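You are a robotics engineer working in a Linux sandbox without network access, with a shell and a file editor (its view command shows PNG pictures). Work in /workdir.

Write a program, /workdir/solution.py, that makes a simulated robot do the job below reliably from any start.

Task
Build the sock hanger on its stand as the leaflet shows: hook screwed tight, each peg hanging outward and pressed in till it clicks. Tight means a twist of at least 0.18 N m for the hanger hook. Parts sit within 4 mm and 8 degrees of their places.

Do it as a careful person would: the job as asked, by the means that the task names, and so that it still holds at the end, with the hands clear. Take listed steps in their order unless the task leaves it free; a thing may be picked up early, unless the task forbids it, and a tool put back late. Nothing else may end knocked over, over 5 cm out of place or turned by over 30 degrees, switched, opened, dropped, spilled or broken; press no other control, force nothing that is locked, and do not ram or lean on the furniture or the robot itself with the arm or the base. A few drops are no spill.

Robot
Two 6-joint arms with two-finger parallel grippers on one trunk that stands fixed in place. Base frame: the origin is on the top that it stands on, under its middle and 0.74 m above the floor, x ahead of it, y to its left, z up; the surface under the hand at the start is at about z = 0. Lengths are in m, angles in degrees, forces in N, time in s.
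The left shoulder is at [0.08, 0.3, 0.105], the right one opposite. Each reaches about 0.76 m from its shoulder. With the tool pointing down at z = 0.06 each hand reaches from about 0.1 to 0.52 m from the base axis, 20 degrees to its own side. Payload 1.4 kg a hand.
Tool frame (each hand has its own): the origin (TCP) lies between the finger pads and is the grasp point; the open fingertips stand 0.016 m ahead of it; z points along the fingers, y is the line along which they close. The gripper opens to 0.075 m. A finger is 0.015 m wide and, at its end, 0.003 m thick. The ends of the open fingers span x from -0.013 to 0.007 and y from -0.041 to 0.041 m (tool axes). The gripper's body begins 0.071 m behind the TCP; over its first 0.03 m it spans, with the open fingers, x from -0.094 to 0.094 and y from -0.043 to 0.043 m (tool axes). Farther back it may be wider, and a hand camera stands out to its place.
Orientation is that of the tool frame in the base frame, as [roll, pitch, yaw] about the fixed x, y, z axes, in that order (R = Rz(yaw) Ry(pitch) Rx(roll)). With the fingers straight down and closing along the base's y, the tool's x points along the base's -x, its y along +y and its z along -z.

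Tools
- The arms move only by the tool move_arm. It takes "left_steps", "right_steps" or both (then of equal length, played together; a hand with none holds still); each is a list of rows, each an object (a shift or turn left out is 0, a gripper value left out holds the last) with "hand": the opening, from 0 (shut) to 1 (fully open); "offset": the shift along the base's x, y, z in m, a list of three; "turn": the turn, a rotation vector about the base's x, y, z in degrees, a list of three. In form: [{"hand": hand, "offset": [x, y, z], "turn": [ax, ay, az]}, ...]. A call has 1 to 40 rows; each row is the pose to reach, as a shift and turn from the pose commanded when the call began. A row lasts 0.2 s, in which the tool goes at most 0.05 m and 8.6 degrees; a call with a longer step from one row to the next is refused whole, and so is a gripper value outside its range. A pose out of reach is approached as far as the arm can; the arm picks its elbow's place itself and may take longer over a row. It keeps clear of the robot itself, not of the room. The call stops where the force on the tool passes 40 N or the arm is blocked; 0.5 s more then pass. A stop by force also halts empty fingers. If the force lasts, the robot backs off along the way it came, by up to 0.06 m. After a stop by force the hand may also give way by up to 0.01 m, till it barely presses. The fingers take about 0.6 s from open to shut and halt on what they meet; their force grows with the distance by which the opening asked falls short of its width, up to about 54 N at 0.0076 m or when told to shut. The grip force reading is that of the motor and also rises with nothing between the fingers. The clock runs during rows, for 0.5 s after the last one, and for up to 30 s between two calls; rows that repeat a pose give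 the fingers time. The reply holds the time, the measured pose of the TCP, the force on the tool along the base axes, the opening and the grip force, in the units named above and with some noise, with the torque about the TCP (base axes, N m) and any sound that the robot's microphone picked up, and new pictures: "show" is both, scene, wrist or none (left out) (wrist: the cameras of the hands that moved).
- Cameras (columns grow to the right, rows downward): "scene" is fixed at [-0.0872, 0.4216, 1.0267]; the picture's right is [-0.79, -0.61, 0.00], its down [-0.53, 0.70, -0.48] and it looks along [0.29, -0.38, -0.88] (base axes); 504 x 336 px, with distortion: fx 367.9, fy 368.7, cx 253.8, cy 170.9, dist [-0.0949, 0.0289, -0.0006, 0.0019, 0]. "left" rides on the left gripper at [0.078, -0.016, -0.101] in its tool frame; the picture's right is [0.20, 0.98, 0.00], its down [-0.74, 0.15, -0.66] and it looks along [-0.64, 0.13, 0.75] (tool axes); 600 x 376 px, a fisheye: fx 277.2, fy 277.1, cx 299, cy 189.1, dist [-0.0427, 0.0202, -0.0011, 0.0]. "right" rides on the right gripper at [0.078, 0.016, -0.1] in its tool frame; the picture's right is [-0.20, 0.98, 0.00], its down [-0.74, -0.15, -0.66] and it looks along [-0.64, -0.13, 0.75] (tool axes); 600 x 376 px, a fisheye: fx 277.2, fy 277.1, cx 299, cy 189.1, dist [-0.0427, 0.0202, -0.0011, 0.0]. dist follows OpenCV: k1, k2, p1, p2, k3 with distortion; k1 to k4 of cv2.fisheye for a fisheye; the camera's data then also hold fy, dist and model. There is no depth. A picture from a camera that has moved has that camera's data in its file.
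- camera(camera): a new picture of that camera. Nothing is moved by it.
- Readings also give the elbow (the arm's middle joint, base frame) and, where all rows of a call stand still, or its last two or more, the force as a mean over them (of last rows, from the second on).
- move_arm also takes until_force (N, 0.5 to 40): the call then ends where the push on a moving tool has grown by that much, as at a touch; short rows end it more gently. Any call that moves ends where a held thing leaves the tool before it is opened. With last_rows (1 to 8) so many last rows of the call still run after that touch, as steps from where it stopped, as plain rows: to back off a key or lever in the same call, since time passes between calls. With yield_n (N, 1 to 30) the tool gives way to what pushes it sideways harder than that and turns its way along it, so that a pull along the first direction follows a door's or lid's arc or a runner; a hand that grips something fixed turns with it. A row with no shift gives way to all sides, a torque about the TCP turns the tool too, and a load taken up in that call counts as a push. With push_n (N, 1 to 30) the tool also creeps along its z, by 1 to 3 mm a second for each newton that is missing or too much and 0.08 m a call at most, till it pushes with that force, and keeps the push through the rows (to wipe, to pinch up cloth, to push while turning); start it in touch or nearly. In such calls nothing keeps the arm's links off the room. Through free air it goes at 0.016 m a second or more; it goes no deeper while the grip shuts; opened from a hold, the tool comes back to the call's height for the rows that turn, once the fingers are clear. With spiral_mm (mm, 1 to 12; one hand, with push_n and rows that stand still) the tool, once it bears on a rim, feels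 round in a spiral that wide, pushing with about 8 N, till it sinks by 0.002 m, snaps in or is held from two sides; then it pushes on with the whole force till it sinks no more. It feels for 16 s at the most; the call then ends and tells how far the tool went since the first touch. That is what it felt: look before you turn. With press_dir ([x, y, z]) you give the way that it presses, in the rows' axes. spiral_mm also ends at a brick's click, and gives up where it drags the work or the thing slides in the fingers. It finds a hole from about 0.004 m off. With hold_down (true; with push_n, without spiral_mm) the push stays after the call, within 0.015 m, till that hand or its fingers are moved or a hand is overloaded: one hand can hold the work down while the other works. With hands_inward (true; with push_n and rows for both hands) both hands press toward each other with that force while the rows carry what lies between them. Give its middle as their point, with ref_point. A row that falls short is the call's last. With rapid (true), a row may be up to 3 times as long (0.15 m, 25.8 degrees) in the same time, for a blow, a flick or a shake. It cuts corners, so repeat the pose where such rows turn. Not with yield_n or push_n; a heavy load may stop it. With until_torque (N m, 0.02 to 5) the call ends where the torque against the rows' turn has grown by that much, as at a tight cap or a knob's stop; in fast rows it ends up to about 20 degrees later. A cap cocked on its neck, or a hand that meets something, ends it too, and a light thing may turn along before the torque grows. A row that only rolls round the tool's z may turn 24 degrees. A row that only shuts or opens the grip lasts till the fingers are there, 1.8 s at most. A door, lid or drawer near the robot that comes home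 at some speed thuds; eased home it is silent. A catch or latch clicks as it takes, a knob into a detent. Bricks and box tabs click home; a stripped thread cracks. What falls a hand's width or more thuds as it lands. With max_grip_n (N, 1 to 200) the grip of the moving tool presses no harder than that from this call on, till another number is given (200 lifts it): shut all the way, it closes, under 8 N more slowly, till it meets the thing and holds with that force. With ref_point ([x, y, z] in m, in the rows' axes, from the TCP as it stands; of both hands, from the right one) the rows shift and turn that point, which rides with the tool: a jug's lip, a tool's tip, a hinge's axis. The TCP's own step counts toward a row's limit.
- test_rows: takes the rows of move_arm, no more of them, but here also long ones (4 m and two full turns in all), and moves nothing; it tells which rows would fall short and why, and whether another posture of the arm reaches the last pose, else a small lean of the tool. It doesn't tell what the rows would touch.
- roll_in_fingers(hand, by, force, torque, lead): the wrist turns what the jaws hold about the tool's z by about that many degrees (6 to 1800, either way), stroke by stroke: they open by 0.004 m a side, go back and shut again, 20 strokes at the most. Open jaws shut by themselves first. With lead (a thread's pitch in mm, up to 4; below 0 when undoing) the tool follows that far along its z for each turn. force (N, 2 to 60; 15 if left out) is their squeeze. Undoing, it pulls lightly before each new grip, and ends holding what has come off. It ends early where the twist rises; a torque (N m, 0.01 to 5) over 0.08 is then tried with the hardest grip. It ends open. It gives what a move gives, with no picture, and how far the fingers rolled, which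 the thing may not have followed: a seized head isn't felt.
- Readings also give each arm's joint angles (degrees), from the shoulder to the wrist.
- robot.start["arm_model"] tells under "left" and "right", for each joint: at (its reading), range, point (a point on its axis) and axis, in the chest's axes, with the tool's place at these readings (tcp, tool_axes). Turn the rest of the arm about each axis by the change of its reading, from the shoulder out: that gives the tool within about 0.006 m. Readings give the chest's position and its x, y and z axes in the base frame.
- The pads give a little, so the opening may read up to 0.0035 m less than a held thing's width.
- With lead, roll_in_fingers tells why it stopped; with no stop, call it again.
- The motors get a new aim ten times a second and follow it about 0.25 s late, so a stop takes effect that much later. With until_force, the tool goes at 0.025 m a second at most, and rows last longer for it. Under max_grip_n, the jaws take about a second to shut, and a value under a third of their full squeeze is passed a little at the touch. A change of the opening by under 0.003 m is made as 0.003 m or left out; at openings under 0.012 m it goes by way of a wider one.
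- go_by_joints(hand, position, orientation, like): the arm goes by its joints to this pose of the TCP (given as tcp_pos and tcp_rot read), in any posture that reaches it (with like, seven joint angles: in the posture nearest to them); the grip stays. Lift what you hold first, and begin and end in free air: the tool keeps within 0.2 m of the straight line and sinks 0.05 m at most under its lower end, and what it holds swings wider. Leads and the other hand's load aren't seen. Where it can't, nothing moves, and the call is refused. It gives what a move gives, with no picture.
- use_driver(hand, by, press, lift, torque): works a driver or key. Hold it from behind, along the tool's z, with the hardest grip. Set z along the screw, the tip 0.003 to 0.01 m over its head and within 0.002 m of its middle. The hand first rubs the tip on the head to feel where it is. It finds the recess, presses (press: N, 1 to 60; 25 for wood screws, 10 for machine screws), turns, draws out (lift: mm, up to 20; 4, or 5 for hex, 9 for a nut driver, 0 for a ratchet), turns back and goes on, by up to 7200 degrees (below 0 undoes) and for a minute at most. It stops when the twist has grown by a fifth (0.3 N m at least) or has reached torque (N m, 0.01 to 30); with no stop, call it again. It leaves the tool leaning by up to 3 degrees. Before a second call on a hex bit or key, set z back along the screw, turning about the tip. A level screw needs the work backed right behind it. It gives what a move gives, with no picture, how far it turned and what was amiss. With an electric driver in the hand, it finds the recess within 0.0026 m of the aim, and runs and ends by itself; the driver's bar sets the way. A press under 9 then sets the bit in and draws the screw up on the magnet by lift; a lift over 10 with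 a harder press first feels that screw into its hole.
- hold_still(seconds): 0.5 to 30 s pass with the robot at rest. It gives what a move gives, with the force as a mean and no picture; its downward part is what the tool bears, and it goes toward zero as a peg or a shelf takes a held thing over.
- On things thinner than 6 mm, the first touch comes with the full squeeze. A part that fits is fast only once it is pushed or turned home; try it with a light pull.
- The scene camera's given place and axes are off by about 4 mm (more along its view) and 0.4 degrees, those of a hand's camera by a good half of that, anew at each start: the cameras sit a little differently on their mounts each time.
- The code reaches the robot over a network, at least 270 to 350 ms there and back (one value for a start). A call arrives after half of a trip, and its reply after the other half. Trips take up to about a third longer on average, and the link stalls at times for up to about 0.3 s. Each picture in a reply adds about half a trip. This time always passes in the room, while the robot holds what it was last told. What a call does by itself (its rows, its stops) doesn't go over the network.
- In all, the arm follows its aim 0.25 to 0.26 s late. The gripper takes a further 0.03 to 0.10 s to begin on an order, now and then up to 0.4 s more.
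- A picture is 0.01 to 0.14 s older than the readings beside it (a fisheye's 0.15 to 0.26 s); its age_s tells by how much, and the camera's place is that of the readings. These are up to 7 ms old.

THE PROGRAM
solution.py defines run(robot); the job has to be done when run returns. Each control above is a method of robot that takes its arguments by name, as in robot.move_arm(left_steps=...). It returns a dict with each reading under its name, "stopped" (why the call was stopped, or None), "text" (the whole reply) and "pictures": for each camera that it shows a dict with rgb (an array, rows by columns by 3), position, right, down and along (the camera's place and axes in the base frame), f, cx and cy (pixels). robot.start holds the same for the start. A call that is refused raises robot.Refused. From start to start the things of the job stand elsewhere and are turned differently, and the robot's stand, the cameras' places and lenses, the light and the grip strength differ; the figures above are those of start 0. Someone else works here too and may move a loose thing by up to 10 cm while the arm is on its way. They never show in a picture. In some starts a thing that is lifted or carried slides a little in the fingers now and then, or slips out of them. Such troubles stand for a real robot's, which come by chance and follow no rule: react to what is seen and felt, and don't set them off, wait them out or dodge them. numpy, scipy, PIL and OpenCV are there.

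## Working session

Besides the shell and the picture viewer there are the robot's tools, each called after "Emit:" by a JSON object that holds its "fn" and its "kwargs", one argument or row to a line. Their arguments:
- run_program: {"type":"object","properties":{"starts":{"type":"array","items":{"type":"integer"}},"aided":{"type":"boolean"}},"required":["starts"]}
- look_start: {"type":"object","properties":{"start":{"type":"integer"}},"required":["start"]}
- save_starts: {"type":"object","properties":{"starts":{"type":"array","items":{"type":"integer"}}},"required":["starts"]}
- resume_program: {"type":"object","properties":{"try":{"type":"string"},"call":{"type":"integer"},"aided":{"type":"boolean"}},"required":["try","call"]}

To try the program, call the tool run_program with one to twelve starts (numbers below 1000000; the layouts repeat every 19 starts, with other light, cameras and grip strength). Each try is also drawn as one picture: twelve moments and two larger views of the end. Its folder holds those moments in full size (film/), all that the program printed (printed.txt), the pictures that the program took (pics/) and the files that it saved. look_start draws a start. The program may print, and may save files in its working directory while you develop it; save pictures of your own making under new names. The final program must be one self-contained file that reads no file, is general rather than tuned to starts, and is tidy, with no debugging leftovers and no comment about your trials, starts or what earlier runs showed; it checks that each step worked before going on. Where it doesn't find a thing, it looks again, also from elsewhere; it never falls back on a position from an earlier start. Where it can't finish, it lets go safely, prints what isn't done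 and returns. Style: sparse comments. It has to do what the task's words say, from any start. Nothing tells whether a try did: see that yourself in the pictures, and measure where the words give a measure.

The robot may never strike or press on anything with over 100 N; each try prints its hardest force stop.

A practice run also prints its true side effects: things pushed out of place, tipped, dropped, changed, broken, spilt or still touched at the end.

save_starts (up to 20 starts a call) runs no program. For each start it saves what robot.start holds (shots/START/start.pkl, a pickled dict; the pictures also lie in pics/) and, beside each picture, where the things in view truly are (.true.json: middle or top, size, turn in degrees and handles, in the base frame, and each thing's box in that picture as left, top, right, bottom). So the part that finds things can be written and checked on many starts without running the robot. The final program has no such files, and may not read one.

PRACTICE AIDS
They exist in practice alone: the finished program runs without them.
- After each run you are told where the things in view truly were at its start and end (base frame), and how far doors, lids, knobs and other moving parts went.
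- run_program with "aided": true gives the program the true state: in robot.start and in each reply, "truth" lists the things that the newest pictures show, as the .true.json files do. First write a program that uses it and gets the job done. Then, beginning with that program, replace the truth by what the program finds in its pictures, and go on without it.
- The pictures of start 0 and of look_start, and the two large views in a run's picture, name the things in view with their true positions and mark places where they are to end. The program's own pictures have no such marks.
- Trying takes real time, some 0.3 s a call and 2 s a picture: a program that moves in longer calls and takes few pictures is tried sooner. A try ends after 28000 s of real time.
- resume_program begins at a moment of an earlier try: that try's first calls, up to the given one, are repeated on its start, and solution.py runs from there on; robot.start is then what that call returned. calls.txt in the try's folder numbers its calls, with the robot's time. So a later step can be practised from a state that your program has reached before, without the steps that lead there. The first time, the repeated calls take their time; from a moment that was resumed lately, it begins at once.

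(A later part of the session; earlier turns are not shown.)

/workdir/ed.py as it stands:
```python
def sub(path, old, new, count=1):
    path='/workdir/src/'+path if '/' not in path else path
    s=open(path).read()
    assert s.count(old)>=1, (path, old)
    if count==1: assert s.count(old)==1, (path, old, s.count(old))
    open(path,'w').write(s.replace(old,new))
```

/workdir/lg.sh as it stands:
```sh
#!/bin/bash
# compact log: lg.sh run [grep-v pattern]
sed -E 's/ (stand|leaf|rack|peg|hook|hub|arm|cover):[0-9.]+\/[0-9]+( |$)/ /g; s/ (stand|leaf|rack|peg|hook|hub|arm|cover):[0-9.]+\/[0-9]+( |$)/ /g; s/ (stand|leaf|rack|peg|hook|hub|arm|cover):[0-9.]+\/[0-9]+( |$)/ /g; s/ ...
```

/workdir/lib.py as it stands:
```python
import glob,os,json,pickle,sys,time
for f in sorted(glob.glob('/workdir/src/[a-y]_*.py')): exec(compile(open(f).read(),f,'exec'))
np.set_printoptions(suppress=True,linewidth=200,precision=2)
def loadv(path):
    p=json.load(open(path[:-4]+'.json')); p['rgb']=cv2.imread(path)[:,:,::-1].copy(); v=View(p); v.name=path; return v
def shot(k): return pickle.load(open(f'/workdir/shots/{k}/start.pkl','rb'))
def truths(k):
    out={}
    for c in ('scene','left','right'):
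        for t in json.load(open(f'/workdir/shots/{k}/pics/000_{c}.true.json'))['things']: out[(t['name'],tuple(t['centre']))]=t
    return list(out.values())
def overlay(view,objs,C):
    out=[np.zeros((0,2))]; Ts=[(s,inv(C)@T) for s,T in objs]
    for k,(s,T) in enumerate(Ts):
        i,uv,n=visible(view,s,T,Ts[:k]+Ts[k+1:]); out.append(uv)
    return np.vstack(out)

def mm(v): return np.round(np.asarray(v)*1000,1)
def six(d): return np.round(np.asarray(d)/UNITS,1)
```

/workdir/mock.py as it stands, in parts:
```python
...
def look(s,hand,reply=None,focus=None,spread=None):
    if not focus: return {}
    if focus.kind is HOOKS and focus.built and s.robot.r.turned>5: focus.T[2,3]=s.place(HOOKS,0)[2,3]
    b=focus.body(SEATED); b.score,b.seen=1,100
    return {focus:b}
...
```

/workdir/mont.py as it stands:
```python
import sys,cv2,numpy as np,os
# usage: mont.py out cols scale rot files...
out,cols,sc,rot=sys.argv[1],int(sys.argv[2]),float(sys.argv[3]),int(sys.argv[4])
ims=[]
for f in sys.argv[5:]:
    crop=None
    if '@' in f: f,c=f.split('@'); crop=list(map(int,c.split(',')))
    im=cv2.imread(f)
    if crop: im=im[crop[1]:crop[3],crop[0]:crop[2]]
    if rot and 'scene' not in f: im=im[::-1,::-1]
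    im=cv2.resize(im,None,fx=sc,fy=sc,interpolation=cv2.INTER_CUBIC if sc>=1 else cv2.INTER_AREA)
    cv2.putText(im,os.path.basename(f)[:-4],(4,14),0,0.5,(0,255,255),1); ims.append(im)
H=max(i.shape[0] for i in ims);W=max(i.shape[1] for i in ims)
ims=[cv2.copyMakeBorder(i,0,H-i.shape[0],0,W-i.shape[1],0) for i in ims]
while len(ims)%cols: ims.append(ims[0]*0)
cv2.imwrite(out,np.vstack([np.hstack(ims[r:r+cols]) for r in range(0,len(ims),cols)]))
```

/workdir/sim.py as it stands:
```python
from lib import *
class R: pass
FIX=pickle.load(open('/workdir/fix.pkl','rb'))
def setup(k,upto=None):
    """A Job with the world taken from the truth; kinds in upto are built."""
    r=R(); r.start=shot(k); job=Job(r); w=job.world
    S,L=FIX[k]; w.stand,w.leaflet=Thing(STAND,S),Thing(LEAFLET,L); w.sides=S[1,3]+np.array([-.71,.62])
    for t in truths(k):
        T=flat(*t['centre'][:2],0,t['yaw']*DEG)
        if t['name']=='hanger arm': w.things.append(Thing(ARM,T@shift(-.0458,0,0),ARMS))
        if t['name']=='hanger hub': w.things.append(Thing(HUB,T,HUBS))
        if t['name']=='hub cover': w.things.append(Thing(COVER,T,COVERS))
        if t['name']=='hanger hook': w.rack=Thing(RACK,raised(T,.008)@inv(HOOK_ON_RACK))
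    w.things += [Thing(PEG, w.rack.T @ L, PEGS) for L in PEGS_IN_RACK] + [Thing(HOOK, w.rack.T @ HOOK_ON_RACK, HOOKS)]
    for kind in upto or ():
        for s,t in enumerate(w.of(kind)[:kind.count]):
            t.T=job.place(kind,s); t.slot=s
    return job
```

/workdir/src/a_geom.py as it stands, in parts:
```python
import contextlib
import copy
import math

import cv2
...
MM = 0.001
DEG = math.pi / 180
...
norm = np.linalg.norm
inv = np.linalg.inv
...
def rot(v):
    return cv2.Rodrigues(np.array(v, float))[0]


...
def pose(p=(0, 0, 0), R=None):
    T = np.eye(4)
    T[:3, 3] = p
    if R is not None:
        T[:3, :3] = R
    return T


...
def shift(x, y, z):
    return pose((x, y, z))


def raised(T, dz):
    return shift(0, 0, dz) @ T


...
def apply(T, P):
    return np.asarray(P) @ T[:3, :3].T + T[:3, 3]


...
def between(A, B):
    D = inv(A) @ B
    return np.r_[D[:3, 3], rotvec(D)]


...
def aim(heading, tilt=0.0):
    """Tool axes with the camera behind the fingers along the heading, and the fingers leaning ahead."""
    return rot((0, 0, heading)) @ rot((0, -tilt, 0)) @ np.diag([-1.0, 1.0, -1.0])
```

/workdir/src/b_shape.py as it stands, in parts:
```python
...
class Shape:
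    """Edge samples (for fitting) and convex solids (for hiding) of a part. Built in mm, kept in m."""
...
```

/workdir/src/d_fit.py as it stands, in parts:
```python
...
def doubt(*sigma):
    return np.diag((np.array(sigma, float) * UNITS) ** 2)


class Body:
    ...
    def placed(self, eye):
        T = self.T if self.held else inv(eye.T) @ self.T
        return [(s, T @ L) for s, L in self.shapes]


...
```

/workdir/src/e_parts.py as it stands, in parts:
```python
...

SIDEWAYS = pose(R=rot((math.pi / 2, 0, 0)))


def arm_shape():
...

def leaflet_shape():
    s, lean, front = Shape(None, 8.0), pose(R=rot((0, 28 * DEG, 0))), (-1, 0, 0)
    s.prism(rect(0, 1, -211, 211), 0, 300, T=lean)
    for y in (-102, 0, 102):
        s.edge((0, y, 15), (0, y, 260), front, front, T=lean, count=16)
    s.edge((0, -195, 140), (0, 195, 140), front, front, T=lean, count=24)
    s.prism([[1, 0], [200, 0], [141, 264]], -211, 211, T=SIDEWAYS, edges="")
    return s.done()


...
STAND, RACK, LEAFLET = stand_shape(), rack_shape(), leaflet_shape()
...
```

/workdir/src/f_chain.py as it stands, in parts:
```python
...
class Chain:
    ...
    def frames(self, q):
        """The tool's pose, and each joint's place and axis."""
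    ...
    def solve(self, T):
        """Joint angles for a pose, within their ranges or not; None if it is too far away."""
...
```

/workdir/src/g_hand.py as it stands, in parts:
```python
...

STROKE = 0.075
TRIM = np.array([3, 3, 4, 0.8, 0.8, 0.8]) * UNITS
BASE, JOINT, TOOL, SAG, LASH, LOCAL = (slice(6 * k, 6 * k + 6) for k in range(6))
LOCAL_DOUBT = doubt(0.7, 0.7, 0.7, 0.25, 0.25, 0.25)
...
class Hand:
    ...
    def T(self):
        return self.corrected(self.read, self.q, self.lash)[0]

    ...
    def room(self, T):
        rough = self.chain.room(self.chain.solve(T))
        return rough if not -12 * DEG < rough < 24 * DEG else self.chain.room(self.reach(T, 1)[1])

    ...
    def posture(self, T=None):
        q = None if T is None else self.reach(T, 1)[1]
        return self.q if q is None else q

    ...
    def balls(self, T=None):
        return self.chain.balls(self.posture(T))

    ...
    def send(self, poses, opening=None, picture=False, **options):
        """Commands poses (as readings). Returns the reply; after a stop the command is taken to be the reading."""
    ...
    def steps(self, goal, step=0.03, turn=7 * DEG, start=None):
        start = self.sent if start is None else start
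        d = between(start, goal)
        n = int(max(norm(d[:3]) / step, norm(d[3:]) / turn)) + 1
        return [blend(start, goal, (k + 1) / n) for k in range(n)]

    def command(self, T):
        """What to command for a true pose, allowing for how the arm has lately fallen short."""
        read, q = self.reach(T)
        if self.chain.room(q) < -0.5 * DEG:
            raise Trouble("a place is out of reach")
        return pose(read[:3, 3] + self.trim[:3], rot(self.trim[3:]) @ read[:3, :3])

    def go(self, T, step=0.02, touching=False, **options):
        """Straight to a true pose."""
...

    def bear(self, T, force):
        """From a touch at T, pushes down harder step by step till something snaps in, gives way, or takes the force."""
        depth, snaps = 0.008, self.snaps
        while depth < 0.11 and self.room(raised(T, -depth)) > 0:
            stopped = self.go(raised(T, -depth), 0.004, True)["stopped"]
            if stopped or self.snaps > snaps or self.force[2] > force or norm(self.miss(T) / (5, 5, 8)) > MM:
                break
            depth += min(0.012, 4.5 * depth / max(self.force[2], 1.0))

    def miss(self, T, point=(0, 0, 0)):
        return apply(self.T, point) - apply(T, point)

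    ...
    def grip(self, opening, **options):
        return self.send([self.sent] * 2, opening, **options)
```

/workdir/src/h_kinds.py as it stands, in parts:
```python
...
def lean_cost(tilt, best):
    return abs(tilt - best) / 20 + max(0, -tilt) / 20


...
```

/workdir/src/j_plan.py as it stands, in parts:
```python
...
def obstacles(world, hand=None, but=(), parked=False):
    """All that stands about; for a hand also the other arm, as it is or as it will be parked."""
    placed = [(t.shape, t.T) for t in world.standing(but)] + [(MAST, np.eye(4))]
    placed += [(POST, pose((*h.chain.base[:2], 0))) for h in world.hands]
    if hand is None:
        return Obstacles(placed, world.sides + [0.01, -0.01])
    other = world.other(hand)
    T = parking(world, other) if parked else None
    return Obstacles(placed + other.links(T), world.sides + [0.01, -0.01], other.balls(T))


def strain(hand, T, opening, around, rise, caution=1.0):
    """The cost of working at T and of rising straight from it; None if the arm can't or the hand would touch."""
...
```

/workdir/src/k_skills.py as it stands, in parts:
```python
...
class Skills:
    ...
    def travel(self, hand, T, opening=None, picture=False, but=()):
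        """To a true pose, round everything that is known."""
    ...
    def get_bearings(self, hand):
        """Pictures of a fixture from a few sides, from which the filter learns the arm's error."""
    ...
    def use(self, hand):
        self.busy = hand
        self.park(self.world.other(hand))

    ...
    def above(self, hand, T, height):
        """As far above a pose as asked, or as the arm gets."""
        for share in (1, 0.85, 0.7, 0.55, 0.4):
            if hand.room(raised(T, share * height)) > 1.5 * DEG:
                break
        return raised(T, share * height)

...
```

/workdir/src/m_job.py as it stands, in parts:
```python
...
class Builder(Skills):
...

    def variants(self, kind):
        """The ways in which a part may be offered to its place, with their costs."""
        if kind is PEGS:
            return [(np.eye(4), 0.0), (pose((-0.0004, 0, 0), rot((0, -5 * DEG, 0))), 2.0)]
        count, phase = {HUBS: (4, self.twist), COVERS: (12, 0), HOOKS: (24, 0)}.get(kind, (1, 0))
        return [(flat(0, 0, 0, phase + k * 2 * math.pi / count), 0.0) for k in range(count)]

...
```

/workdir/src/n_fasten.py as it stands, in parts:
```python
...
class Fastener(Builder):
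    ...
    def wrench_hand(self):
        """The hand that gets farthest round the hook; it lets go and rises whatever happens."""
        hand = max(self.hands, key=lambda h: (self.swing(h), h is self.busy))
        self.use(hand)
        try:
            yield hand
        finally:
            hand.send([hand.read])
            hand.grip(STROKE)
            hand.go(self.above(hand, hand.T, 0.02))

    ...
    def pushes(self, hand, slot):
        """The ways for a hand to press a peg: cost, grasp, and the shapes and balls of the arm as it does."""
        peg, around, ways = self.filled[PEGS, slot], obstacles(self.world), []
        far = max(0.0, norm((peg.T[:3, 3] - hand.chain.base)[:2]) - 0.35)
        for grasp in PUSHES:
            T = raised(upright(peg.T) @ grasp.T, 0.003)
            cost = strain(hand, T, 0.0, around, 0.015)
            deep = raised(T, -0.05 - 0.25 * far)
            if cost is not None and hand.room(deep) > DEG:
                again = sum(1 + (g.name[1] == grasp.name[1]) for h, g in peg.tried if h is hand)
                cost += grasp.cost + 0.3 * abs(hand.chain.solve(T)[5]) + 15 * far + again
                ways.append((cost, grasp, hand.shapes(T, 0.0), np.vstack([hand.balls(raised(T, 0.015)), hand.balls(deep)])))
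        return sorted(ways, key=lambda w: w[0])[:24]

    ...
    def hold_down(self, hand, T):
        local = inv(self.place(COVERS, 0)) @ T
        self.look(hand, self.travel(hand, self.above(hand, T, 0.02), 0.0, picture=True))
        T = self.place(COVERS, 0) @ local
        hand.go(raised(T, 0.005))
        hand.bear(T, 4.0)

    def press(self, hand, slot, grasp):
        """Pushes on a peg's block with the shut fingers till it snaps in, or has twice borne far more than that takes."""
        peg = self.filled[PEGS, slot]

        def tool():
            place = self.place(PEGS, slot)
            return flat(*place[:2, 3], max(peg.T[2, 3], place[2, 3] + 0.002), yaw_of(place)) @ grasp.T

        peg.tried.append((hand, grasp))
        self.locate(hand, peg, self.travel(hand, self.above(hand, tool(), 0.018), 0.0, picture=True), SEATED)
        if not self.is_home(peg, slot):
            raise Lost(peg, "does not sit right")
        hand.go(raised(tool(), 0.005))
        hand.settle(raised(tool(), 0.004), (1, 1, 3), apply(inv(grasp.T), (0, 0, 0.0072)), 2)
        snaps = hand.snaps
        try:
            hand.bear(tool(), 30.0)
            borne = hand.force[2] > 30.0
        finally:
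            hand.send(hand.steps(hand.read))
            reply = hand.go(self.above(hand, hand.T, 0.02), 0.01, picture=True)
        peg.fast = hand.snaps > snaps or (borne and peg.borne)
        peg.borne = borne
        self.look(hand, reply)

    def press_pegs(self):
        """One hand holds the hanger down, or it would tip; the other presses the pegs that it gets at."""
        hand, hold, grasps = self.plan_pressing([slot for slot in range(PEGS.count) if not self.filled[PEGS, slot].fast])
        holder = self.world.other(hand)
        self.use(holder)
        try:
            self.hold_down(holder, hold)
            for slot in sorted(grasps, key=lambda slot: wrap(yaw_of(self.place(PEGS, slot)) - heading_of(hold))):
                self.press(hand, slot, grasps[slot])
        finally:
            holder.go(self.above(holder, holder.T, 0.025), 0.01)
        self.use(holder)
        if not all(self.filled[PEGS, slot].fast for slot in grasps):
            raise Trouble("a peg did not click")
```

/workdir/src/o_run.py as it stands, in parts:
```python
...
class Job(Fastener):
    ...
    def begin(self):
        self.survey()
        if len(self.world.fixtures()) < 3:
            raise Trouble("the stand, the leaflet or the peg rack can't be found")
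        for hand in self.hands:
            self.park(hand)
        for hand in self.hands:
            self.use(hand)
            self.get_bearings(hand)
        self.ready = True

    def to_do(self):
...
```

```bash
cd /workdir; ./lg.sh 025_start47 | grep -v "ADD\|DATA" | sed -n 7,80p | cut -c1-200;  ./lg.sh 025_start18 | grep -v "ADD\|DATA" | sed -n 7,18p | cut -c1-200; ls runs/025_start18/ov runs/025_start47/ov | tr '\n' ' '; cd runs/025_start18/ov; python3 /workdir/mont.py /workdir/v/a.png 2 0.55 0 0027_right.jpg 0038_right.jpg 0039_right.jpg 0051_right.jpg
```

```text
[19] leaflet [502.3 24.8 -0. ] yaw 0.6 tilt 0.0 stand [391. 66.7 0. ] yaw -0.2 tilt 0.0
[20] look right eye [-4. 0.8 2.2 -0.7 -0.1 0.2] 0.2s
[20] arrive true [526.2 58.3 155.8] lag [-0.7 -0.1 -1.4] [-0. 0.1 -0.3] dq [ 0.06 -0.65 1.53 -1.05 0.18 0.36] F [-11.2 -5.1 -4.5] M [ 0. -0.06 -0.05]
[21] go 0.018 true [527.7 55.2 146. ] lag [-0.9 0.4 -1.7] [-0.3 0.6 0.2] dq [ 0.05 0.69 -1.14 1.15 -0.15 -0.13] F [3.7 2. 1.8] M [ 0.01 0.05 -0.01]
[21] miss [-1. 0.4 -2.1] q [ 30.2 47.3 45.4 48.2 49.2 -57.2]
[22] go 0.017 true [529.4 55. 146.4] lag [ 0.1 0.4 -2.2] [-0.1 0.4 0.2] dq [-0.03 0.62 -0.77 0.61 -0.26 -0.17] F [11.2 5.8 2.9] M [-0.01 0.07 0.04]
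[22] miss [ 0.8 0.1 -0.7] q [ 30.1 46.7 46.7 46.7 49.2 -57.2]
[23] go 0.017 true [528.9 54.8 145.6] lag [ 0.1 0.3 -3.4] [-0.1 0.4 0.3] dq [-0.05 0.7 -0.68 0.59 -0.31 -0.34] F [ 3.4 1.9 -0.1] M [-0.03 0.02 -0.02]
[23] miss [ 0.3 -0.1 -1.5] q [ 30.1 46.5 47.2 46.5 49.2 -57.2]
[24] go 0.008 true [527.7 54.2 137. ] lag [-1. -0.2 -3.6] [-0.2 0.4 0.4] dq [-0.03 0.29 0.07 0.31 -0.31 -0.36] F [5.3 4. 1.9] M [-0.04 0.01 -0.01]
[24] miss [-1. -0.6 -1.1] q [ 30.2 45.8 50.5 44.1 49.2 -57.2]
[25] go 0.000 true [528.1 55.2 131.2] lag [-1.1 0.2 -1.8] [-0. 0.3 0.4] dq [-0.02 0.3 -0.27 0.51 -0.39 -0.34] F [-5.9 -2.5 -0.6] M [-0.07 0.08 -0.01]
[25] miss [-0.5 0.3 1.1] q [ 30.2 45.6 52.1 42.4 49.2 -57.2]
[27] look right eye [-0. -3.1 -1.6 0. -0.1 1.1] 0.3s
[28] d 16.0 off face 16.9 miss [-1.8 -0.1 -1.5] F [-1.9 -1.9 0.2] Fn 1.8
[29] d 12.0 off face 13.3 miss [-1.4 -0.8 0. ] F [-5.9 -1.6 0.3] Fn 5.4
[30] d 8.0 off face 10.0 miss [-0.6 -0.4 3. ] F [-3.3 -0.2 3.8] Fn 4.7
[31] d 4.0 off face 7.1 miss [-0.5 -0.1 5.6] F [-1.8 -0.6 1.1] Fn 2.1
[32] d 0 off face 3.1 miss [0.8 0.7 8.1] F [-3.4 -1.1 1.2] Fn 3.6
[33] d -4.0 off face -0.2 miss [ 1.4 1.5 10.7] F [-4. -0.3 2.4] Fn 4.7
[34] d -8.0 off face -4.6 miss [ 3. 1.9 13.1] F [-4.1 -0.6 1.3] Fn 4.2
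[35] d -12.0 off face -7.8 miss [ 3.3 2.6 15.3] F [-4.6 -0.8 2.3] Fn 5.1
[36] d -18.0 off face -14.4 miss [ 4.9 3.3 16.8] F [-5.9 -1. 2.6] Fn 6.4
[37] d -24.0 off face -20.2 miss [ 5.8 3.9 19. ] F [-3. -0.5 3.8] Fn 4.4
[38] look right eye [-0.2 0.4 -0.1 -0.1 -0. 0. ] 1.4s
[38] leaflet [502.5 25.2 -0. ] yaw 0.6 tilt 0.0
[39] look right eye [-1.4 -1.6 0.6 0.2 -0.3 -0.3] 0.1s
[40] look right eye [ 0.7 0.5 -0. -0.1 0.1 -0.1] 0.0s
[41] d 16.0 off face 17.0 miss [-1.3 0.5 -0.4] F [-2.7 -0.9 -1.1] Fn 1.9
[42] d 12.0 off face 13.8 miss [-1.7 -0.2 0.8] F [-2.2 -1.9 -0.7] Fn 1.6
[43] d 8.0 off face 9.0 miss [-0.7 0.5 0.8] F [-6.2 -3.3 -3.3] Fn 4.0
[44] d 4.0 off face 5.9 miss [-1.2 0. 1.6] F [-6.7 -2.3 -2.2] Fn 4.9
[45] d 0 off face 2.2 miss [-1.9 -0.7 1.1] F [-5.2 -2.3 -2.1] Fn 3.6
[46] d -4.0 off face -2.5 miss [-1.9 -0.4 -0.5] F [-1.5 -0.3 -0.7] Fn 1.0
[47] d -8.0 off face -5.9 miss [-2. -0.4 0.6] F [-3.4 -0.8 -0.8] Fn 2.6
[48] d -12.0 off face -10.3 miss [-1.9 -0.7 0.1] F [-6.6 -2.3 -2.2] Fn 4.8
[49] d -18.0 off face -17.6 miss [0. 0.1 0.8] F [-3.8 -0.7 -2.3] Fn 2.3
[50] d -24.0 off face -22.7 miss [-1.6 -0.7 -0.2] F [-2.6 -1. -0.7] Fn 2.0
[51] look right eye [ 1.2 -0.1 0.2 0.1 0.2 -0.2] 1.5s
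[51] leaflet [502.5 25.2 -0. ] yaw 0.6 tilt 0.0
[52] look right eye [-0.1 0.5 -0.3 -0.1 -0.1 0.1] 0.0s
[54] press (0.3, -0.12) 5 true [ 297.5 -123. 21.7] lag [1.6 0.3 1.5] [0.3 0.1 0.1] dq [-0.32 0.07 -0.46 0.29 -0.38 -0.36] F [-2.5 -1.8 1.1] M [-0.01 0.03 -0.04]
[55] press (0.3, -0.12) -6 true [ 297.4 -123.2 15.4] lag [ 0.2 -0.7 5.5] [0.1 0.1 0.2] dq [-0.18 -0.61 -0.7 1.32 -0.19 -0.32] F [0.1 0. 6.9] M [0.1 0.02 0. ]
[56] press (0.3, -0.12) -14 true [ 297.4 -123.3 15.2] lag [ 0.2 -1. 13.4] [-0. -0.2 0.1] dq [-0.1 -1.57 -1.59 3.06 0.06 -0.24] F [ 1.5 0. 11.8] M [0.06 0.15 0.01]
[57] press (0.3, -0.12) -22 true [ 297.6 -123.9 15.1] lag [ 0.6 -1.8 21.4] [ 0.2 -0.1 -0.1] dq [-0.36 -2.61 -2.44 4.84 -0.11 -0.27] F [-1.8 -1.2 17.8] M [ 0.11 0.06 -0.09
[58] press (0.3, -0.12) -30 true [ 297.5 -123.5 15.3] lag [ 0. -1.3 29.4] [ 0.5 -0.3 -0. ] dq [-0.3 -3.86 -3.05 6.39 -0.24 -0.21] F [-3.7 -2.4 23.7] M [ 0.1 0.1 -0.03]
[62] press (0.42, -0.1) 5 true [ 411.6 -104.5 21. ] lag [ 0.1 -0.1 0.8] [ 0.1 -0.3 0.2] dq [-0.05 -0.26 0.3 -0.38 -0.13 -0.24] F [0.3 0.3 1.4] M [-0.04 0.05 0.01]
[63] press (0.42, -0.1) -6 true [ 412.3 -105. 14.8] lag [ 0.6 -0.5 5.6] [ 0.2 -0.3 0.1] dq [-0.15 -0.83 -0.29 0.78 -0.17 -0.14] F [-2.5 -0.2 5. ] M [ 0.05 -0.06 0.02]
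[64] press (0.42, -0.1) -14 true [ 411.9 -104.8 14.5] lag [ 0.1 -0.3 13.3] [ 0.5 -0.5 0.2] dq [-0.16 -2.06 -0.69 2.11 -0.33 -0.15] F [-7.3 -4.2 10.3] M [0.05 0. 0.05]
[65] press (0.42, -0.1) -22 true [ 411.8 -104.4 14.4] lag [-0.1 0.1 21.2] [ 0.7 -0.7 0.2] dq [-0.1 -3.33 -1.1 3.47 -0.32 -0.07] F [-10.4 -5.4 15.9] M [0.06 0.06 0.07]
[66] press (0.42, -0.1) -30 true [ 411.9 -105. 14. ] lag [-0.1 -0.2 29. ] [ 0.8 -0.9 0.1] dq [-0.13 -4.64 -1.5 4.94 -0.3 -0.08] F [-13.6 -6.8 22.9] M [0.1 0.12 0.1 ]
[68] skip (0.42, -0.1)
[68] skip (0.28, 0.17)
[19] leaflet [487.2 62.5 0. ] yaw 1.6 tilt 0.0 stand [377.6 21. 0. ] yaw -0.3 tilt 0.0
[20] look right eye [ 7.8 1.9 -5.5 0.8 0.3 -0.6] 0.3s
[20] arrive true [513.7 0.6 154.1] lag [-0.6 -0. 1. ] [-0.2 0. -0.4] dq [ 0.1 -0.36 0.34 -0.25 0.39 0.53] F [-1.3 0.4 0.1] M [-0.04 0. -0.02]
[21] go 0.018 true [516. 6.4 150.5] lag [ 0.1 -2.2 2.1] [ 0.1 -0.1 -0.5] dq [-0.2 -0.71 0.84 -0.54 0.12 0.34] F [-1.1 -0.6 -0.3] M [-0.04 0.02 0.06]
[21] miss [ 0.6 -2.6 2.4] q [ 22.8 42.2 53.3 52.3 42.8 -55.4]
[22] go 0.017 true [515.7 8.4 148. ] lag [ 0.6 -2. 2.5] [ 0.2 -0.2 -0.3] dq [-0.23 -0.49 0.42 -0.31 -0.04 0.18] F [-8.5 -2.3 -2.8] M [-0.02 -0.06 -0.05]
[22] miss [ 0.4 -0.6 0.9] q [ 23. 42.8 52.7 52.7 42.6 -55.8]
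[23] go 0.017 true [515.5 8.7 148.2] lag [ 0.8 -2.2 3.3] [ 0.2 -0.3 -0.2] dq [-0.28 -0.43 0.16 -0.08 -0.13 0.03] F [-0.6 -0.5 -0.5] M [ 0. 0.01 -0.01]
[23] miss [ 0.2 -0.3 1.1] q [ 23.1 42.8 52.7 52.7 42.6 -55.8]
[24] go 0.008 true [515.2 8.8 136.4] lag [ 0.8 -1.9 1.1] [ 0.1 -0.1 -0.1] dq [-0.26 -0.12 0.03 0.07 -0.16 -0.1 ] F [0. 0.8 1.1] M [ 0. -0.01 -0.02]
[24] miss [-0.1 -0.2 -1.7] q [ 23.1 42.5 55.7 50.2 42.6 -55.8]
[25] go 0.000 true [515.3 9.3 129.6] lag [ 0.6 -1.5 0.7] [ 0. 0.3 -0.1] dq [-0.2 0.19 -0.53 0.59 -0.13 0.01] F [3.8 0. 3.5] M [-0.06 0.13 -0.02]
runs/025_start18/ov: 0013.pkl 0013_left.jpg 0014.pkl 0014_left.jpg 0015.pkl 0015_left.jpg 0017.pkl 0017_right.jpg 0018.pkl 0018_right.jpg 0019.pkl 0019_right.jpg 0020.pkl 0020_right.jpg 0027.pkl 0027_right.jpg 0038.pkl 0038_right.jpg 0039.pkl 0039_right.jpg 0040.pkl 0040_right.jpg 0051.pkl 0051_right.jpg 0052.pkl 0052_right.jpg  runs/025_start47/ov: 0013.pkl 0013_left.jpg 0014.pkl 0014_left.jpg 0015.pkl 0015_left.jpg 0017.pkl 0017_right.jpg 0018.pkl 0018_right.jpg 0019.pkl 0019_right.jpg 0020.pkl 0020_right.jpg 0027.pkl 0027_right.jpg 0038.pkl 0038_right.jpg 0039.pkl 0039_right.jpg 0040.pkl 0040_right.jpg 0051.pkl 0051_right.jpg 0052.pkl 0052_right.jpg 
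```

View /workdir/v/a.png

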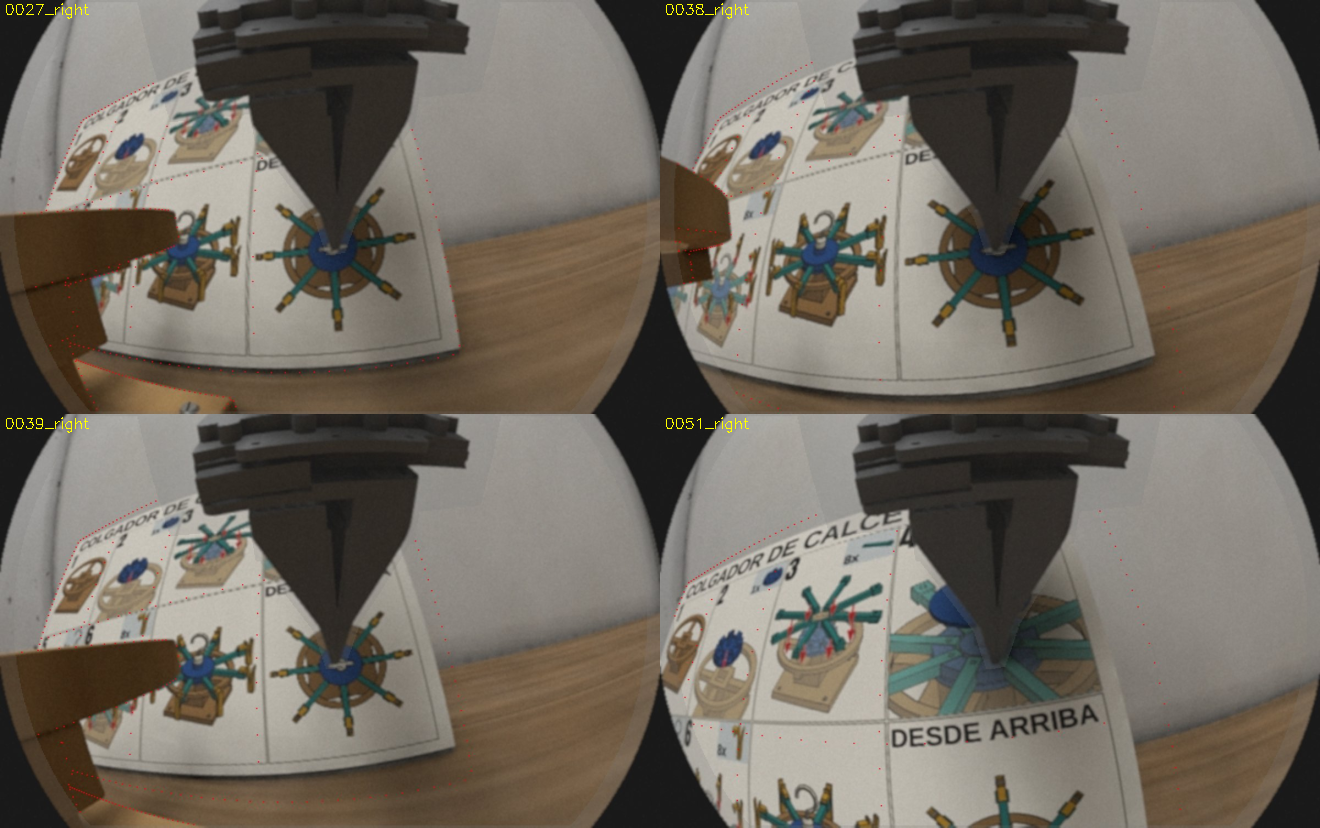

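```bash
cd /workdir; cat > t54.py <<'E'
from sim import *
job=setup(9); h=job.hands[1]
X=[];Y=[]
for l in open('runs/025_start47/printed.txt'):
    if l.startswith('DATA'):
        n,qc,qr,q,F,M=json.loads(l[5:]); T,P,A=h.chain.frames(np.array(qr))
        J=np.vstack([np.cross(A,T[:3,3]-P).T,A.T]); tau=J.T@np.r_[F,M]; dq=np.array(qr)-qc
        print(np.round(tau,2),np.round(dq/DEG,2)); X.append(dq); Y.append(tau)
X=np.array(X);Y=np.array(Y)
for j in range(6): print(j,np.round(np.polyfit(X[:,j],Y[:,j],1),2), round(X[:,j]@Y[:,j]/(X[:,j]@X[:,j]),1))
E
python3 t54.py; grep -h " dq " runs/0*/printed.txt | wc -l; grep -h " dq " runs/0[01]*/printed.txt | awk -F'F ' '{print}' | head -5
```

```text
[-0.02 -0.02  0.82  0.76 -0.01  0.05] [-0.32  0.07 -0.46  0.29 -0.38 -0.36]
[-0.02 -1.97 -1.78 -0.19 -0.01  0.01] [-0.18 -0.61 -0.7   1.32 -0.19 -0.32]
[-0.26 -3.3  -3.24 -0.42  0.12 -0.05] [-0.1  -1.57 -1.59  3.06  0.06 -0.24]
[-0.05 -4.77 -3.67  0.16  0.03  0.09] [-0.36 -2.61 -2.44  4.84 -0.11 -0.27]
[ 0.07 -6.16 -4.33  0.6   0.01  0.04] [-0.3  -3.86 -3.05  6.39 -0.24 -0.21]
[ 0.05 -0.51 -0.55 -0.19 -0.01 -0.02] [-0.05 -0.26  0.3  -0.38 -0.13 -0.24]
[ 0.45 -1.79 -0.95 -0.2  -0.15  0.03] [-0.15 -0.83 -0.29  0.78 -0.17 -0.14]
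[ 0.04 -3.21 -0.5   0.51  0.04 -0.03] [-0.16 -2.06 -0.69  2.11 -0.33 -0.15]
[ 0.26 -5.01 -1.17  0.55 -0.03 -0.01] [-0.1  -3.33 -1.1   3.47 -0.32 -0.07]
[ 0.44 -7.33 -2.25  0.43 -0.09  0.01] [-0.13 -4.64 -1.5   4.94 -0.3  -0.08]
0 [29.96  0.19] -16.6
1 [84.45 -0.5 ] 93.5
2 [79.85 -0.16] 84.4
3 [3.75 0.03] 4.1
4 [13.64  0.04] 5.7
5 [-8.19 -0.02] -4.0
105
[553]   cmd -3 turned -2.5 open 7.4 true [382.9  71.2 204. ] lag [ 0.8  1.2 -1.7] [0.2 0.2 0.7] dq [-0.02  0.19  0.06  0.02  0.53  0.36] F [ 0.9 -0.4  1.6] M [ 0.12 -0.02  0.24]
[554]   cmd -6 turned -5.1 open 7.4 true [383.2  71.5 204. ] lag [ 0.5  0.5 -1.6] [0.2 0.3 1. ] dq [ 0.16  0.24 -0.05  0.12  0.83  0.75] F [-0.3 -2.   0.3] M [ 0.07 -0.05  0.17]
[555]   cmd -9 turned -7.8 open 7.4 true [383.1  71.9 204.1] lag [ 0.4  0.8 -1.5] [0.1 0.2 1.3] dq [ 0.2   0.06  0.18 -0.09  1.05  1.05] F [-2.2  0.3  0.4] M [ 0.02 -0.08  0.25]
[556]   cmd -12 turned -11.0 open 7.4 true [383.3  72.1 204.5] lag [ 0.5  0.9 -1.2] [-0.1  0.3  1.1] dq [ 0.    0.03  0.17 -0.13  0.6   0.92] F [ 0.4 -1.   1. ] M [0.04 0.03 0.28]
[557]   cmd -15 turned -13.7 open 7.4 true [383.3  72.5 204.4] lag [ 0.4  1.1 -1.3] [-0.1  0.2  1.3] dq [ 0.06 -0.22  0.54 -0.49  0.85  1.13] F [-0.4 -2.   0.1] M [ 0.05 -0.01  0.25]
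```

```bash
cd /workdir; cat > _e.py <<'E'
from ed import sub
# --- pressing with soft joints
sub('g_hand.py','STROKE = 0.075\n','STROKE = 0.075\nSTIFFNESS = np.array([80.0, 80.0, 80.0, 10.0, 10.0, 10.0])  # N m per radian\n')
s=open('src/g_hand.py').read(); a=s.index('    def bear('); b=s.index('    def miss(')
s=s[:a]+'''    def loaded(self, q, force):
        """The joint angles to aim at for the soft joints to push straight down with the fingertips."""
        T, points, axes = self.chain.frames(q)
        return q - force * np.cross(axes, apply(T, TIP) - points)[:, 2] / STIFFNESS

    def bear(self, T, force):
        """From a touch at T, pushes down harder step by step till something snaps in or gives way.
        Tells whether it came to the full force."""
        snaps, lead = self.snaps, np.zeros(3)
        for load in np.linspace(0, force, round(force / 4) + 1)[1:]:
            read = self.command(pose(lead) @ T)
            q = self.chain.solve(read)
            if q is None or self.chain.room(self.loaded(q, load)) < 0:
                return False
            goal = self.chain.tool(self.loaded(q, load)) @ inv(self.chain.tool(q)) @ read
            stopped = self.send(self.steps(goal, 0.006, 2 * DEG))["stopped"]
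            miss = self.miss(T, TIP)
            if stopped or self.snaps > snaps or norm(miss / (5, 5, 9)) > MM:
                return False
            lead = np.r_[lead[:2] - 0.6 * miss[:2], miss[2]]
        return True

    def relax(self):
        self.send(self.steps(self.read, 0.02, 4 * DEG))

'''+s[b:]
open('src/g_hand.py','w').write(s)
sub('g_hand.py','TRIM = np.array','TIP = np.array([0.0, 0.0, 0.015])\nTRIM = np.array')
sub('n_fasten.py','''            deep = raised(T, -0.05 - 0.25 * far)
            if cost is not None and hand.room(deep) > DEG:
''','''            deep = None if cost is None else hand.loaded(hand.posture(T), 26.0)
            if hand.chain.room(deep) > DEG:
''')
sub('n_fasten.py','np.vstack([hand.balls(raised(T, 0.015)), hand.balls(deep)])','np.vstack([hand.balls(raised(T, 0.015)), hand.chain.balls(deep)])')
sub('n_fasten.py','hand.bear(T, 4.0)','hand.bear(T, 7.0)')
sub('n_fasten.py','''            hand.bear(tool(), 30.0)
            borne = hand.force[2] > 30.0
        finally:
            hand.send(hand.steps(hand.read))
''','''            borne = hand.bear(tool(), 32.0) and hand.force[2] > 26.0
        finally:
            hand.relax()
''')
sub('n_fasten.py','''            holder.go(self.above(holder''','''            holder.relax()
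            holder.go(self.above(holder''')
sub('n_fasten.py','''            hand.send([hand.read])
            hand.grip(STROKE)
            hand.go(''','''            hand.relax()
            hand.grip(STROKE)
            hand.go(''')
sub('n_fasten.py','''        hand.send([hand.read])
        hand.grip(STROKE)
        return''','''        hand.relax()
        hand.grip(STROKE)
        return''')
sub('m_job.py','hand.send([hand.read])','hand.relax()')

# --- the leaflet
sub('e_parts.py','def leaflet_shape():\n    s, lean, front = Shape(None, 8.0), pose(R=rot((0, 28 * DEG, 0))), (-1, 0, 0)',
 'def leaflet_shape():\n    """Origin in the middle of its lower edge, x toward its back."""\n    s, lean, front = Shape(None, 8.0), pose(R=rot((0, math.atan(LEAFLET_SLOPE), 0))), (-1, 0, 0)')
sub('e_parts.py','SIDEWAYS = pose(R=rot((math.pi / 2, 0, 0)))\n','SIDEWAYS = pose(R=rot((math.pi / 2, 0, 0)))\nLEAFLET_SLOPE = 0.532\n')
sub('j_plan.py','''    if hand is None:
''','''    if world.leaflet and world.leaflet not in but:
        placed.append((LEAFLET, world.leaflet.T @ shift(-0.007, 0, 0)))
    if hand is None:
''')
sub('m_job.py','''    def variants(self, kind):''','''    def make_room(self):
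        """Slides the leaflet back, by three centimetres at most, if the far peg would hang against it."""
        leaflet, first = self.world.leaflet, self.world.leaflet.T
        for _ in range(3):
            gap = 0.0525 * LEAFLET_SLOPE - apply(inv(leaflet.T) @ self.world.stand.T, (0.1485, 0, 0))[0]
            way, ways = min(0.024 - gap, 0.032 - between(first, leaflet.T)[0]), []
            if gap > 0.017 or way < 0.005:
                return
            ahead = leaflet.T[:3, 0]
            for hand in self.hands:
                around = obstacles(self.world, hand, parked=True)
                for z, heading, tilt in itertools.product((0.11, 0.14), range(-45, 46, 15), (35, 45, 55, 65, 75)):
                    R = aim(heading * DEG, tilt * DEG)
                    T = leaflet.T @ pose(np.array([z * LEAFLET_SLOPE - 0.010, 0, z]) - R @ TIP, R)
                    cost = strain(hand, pose(-0.012 * ahead) @ T, 0.0, around, 0.0)
                    if cost is not None and hand.room(pose(way * ahead) @ T) > 3 * DEG:
                        ways.append((cost + lean_cost(tilt, 55) + abs(heading) / 40 + 10 * z, hand, T))
            if not ways:
                return
            _, hand, T = min(ways, key=lambda w: w[0])
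            self.use(hand)
            self.look(hand, self.travel(hand, pose(-0.025 * ahead) @ T, 0.0, picture=True))
            hand.go(pose(way * ahead) @ T, 0.005, True)
            leaflet.T = pose(np.clip(hand.miss(T, TIP) @ ahead, 0, way) * ahead) @ leaflet.T
            leaflet.cov = doubt(3, 3, 0.1, 0.1, 0.1, 2)
            self.look(hand, hand.go(pose(-0.025 * ahead) @ T, picture=True), leaflet, leaflet.cov)

    def variants(self, kind):''')
sub('a_geom.py','import copy\n','import copy\nimport itertools\n')
sub('o_run.py','''            self.get_bearings(hand)
''','''            self.get_bearings(hand)
        self.make_room()
''')
E
python3 _e.py; grep -n "BEAR\|bear" mock.py exp/e6.py | cut -c1-150
```

```text
mock.py:20:        if BEAR[0] is not None and T[2,3]<BEAR[0][2,3]:
mock.py:21:            F=(BEAR[0][2,3]-T[2,3])*600; T=raised(T,BEAR[0][2,3]-T[2,3])
exp/e6.py:13:_go=Hand.go; BEAR=[None]
exp/e6.py:16:    if BEAR[0] is not None: log('   bear',s.name,'depth',mm(BEAR[0][2,3]-T[2,3]),'miss',mm(s.miss(BEAR[0])),'F',s.force)
exp/e6.py:19:_bear=Hand.bear
exp/e6.py:20:def bear(s,T,f):
exp/e6.py:21:    BEAR[0]=T
exp/e6.py:22:    try: _bear(s,T,f)
exp/e6.py:23:    finally: BEAR[0]=None
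exp/e6.py:24:Hand.bear=bear
```

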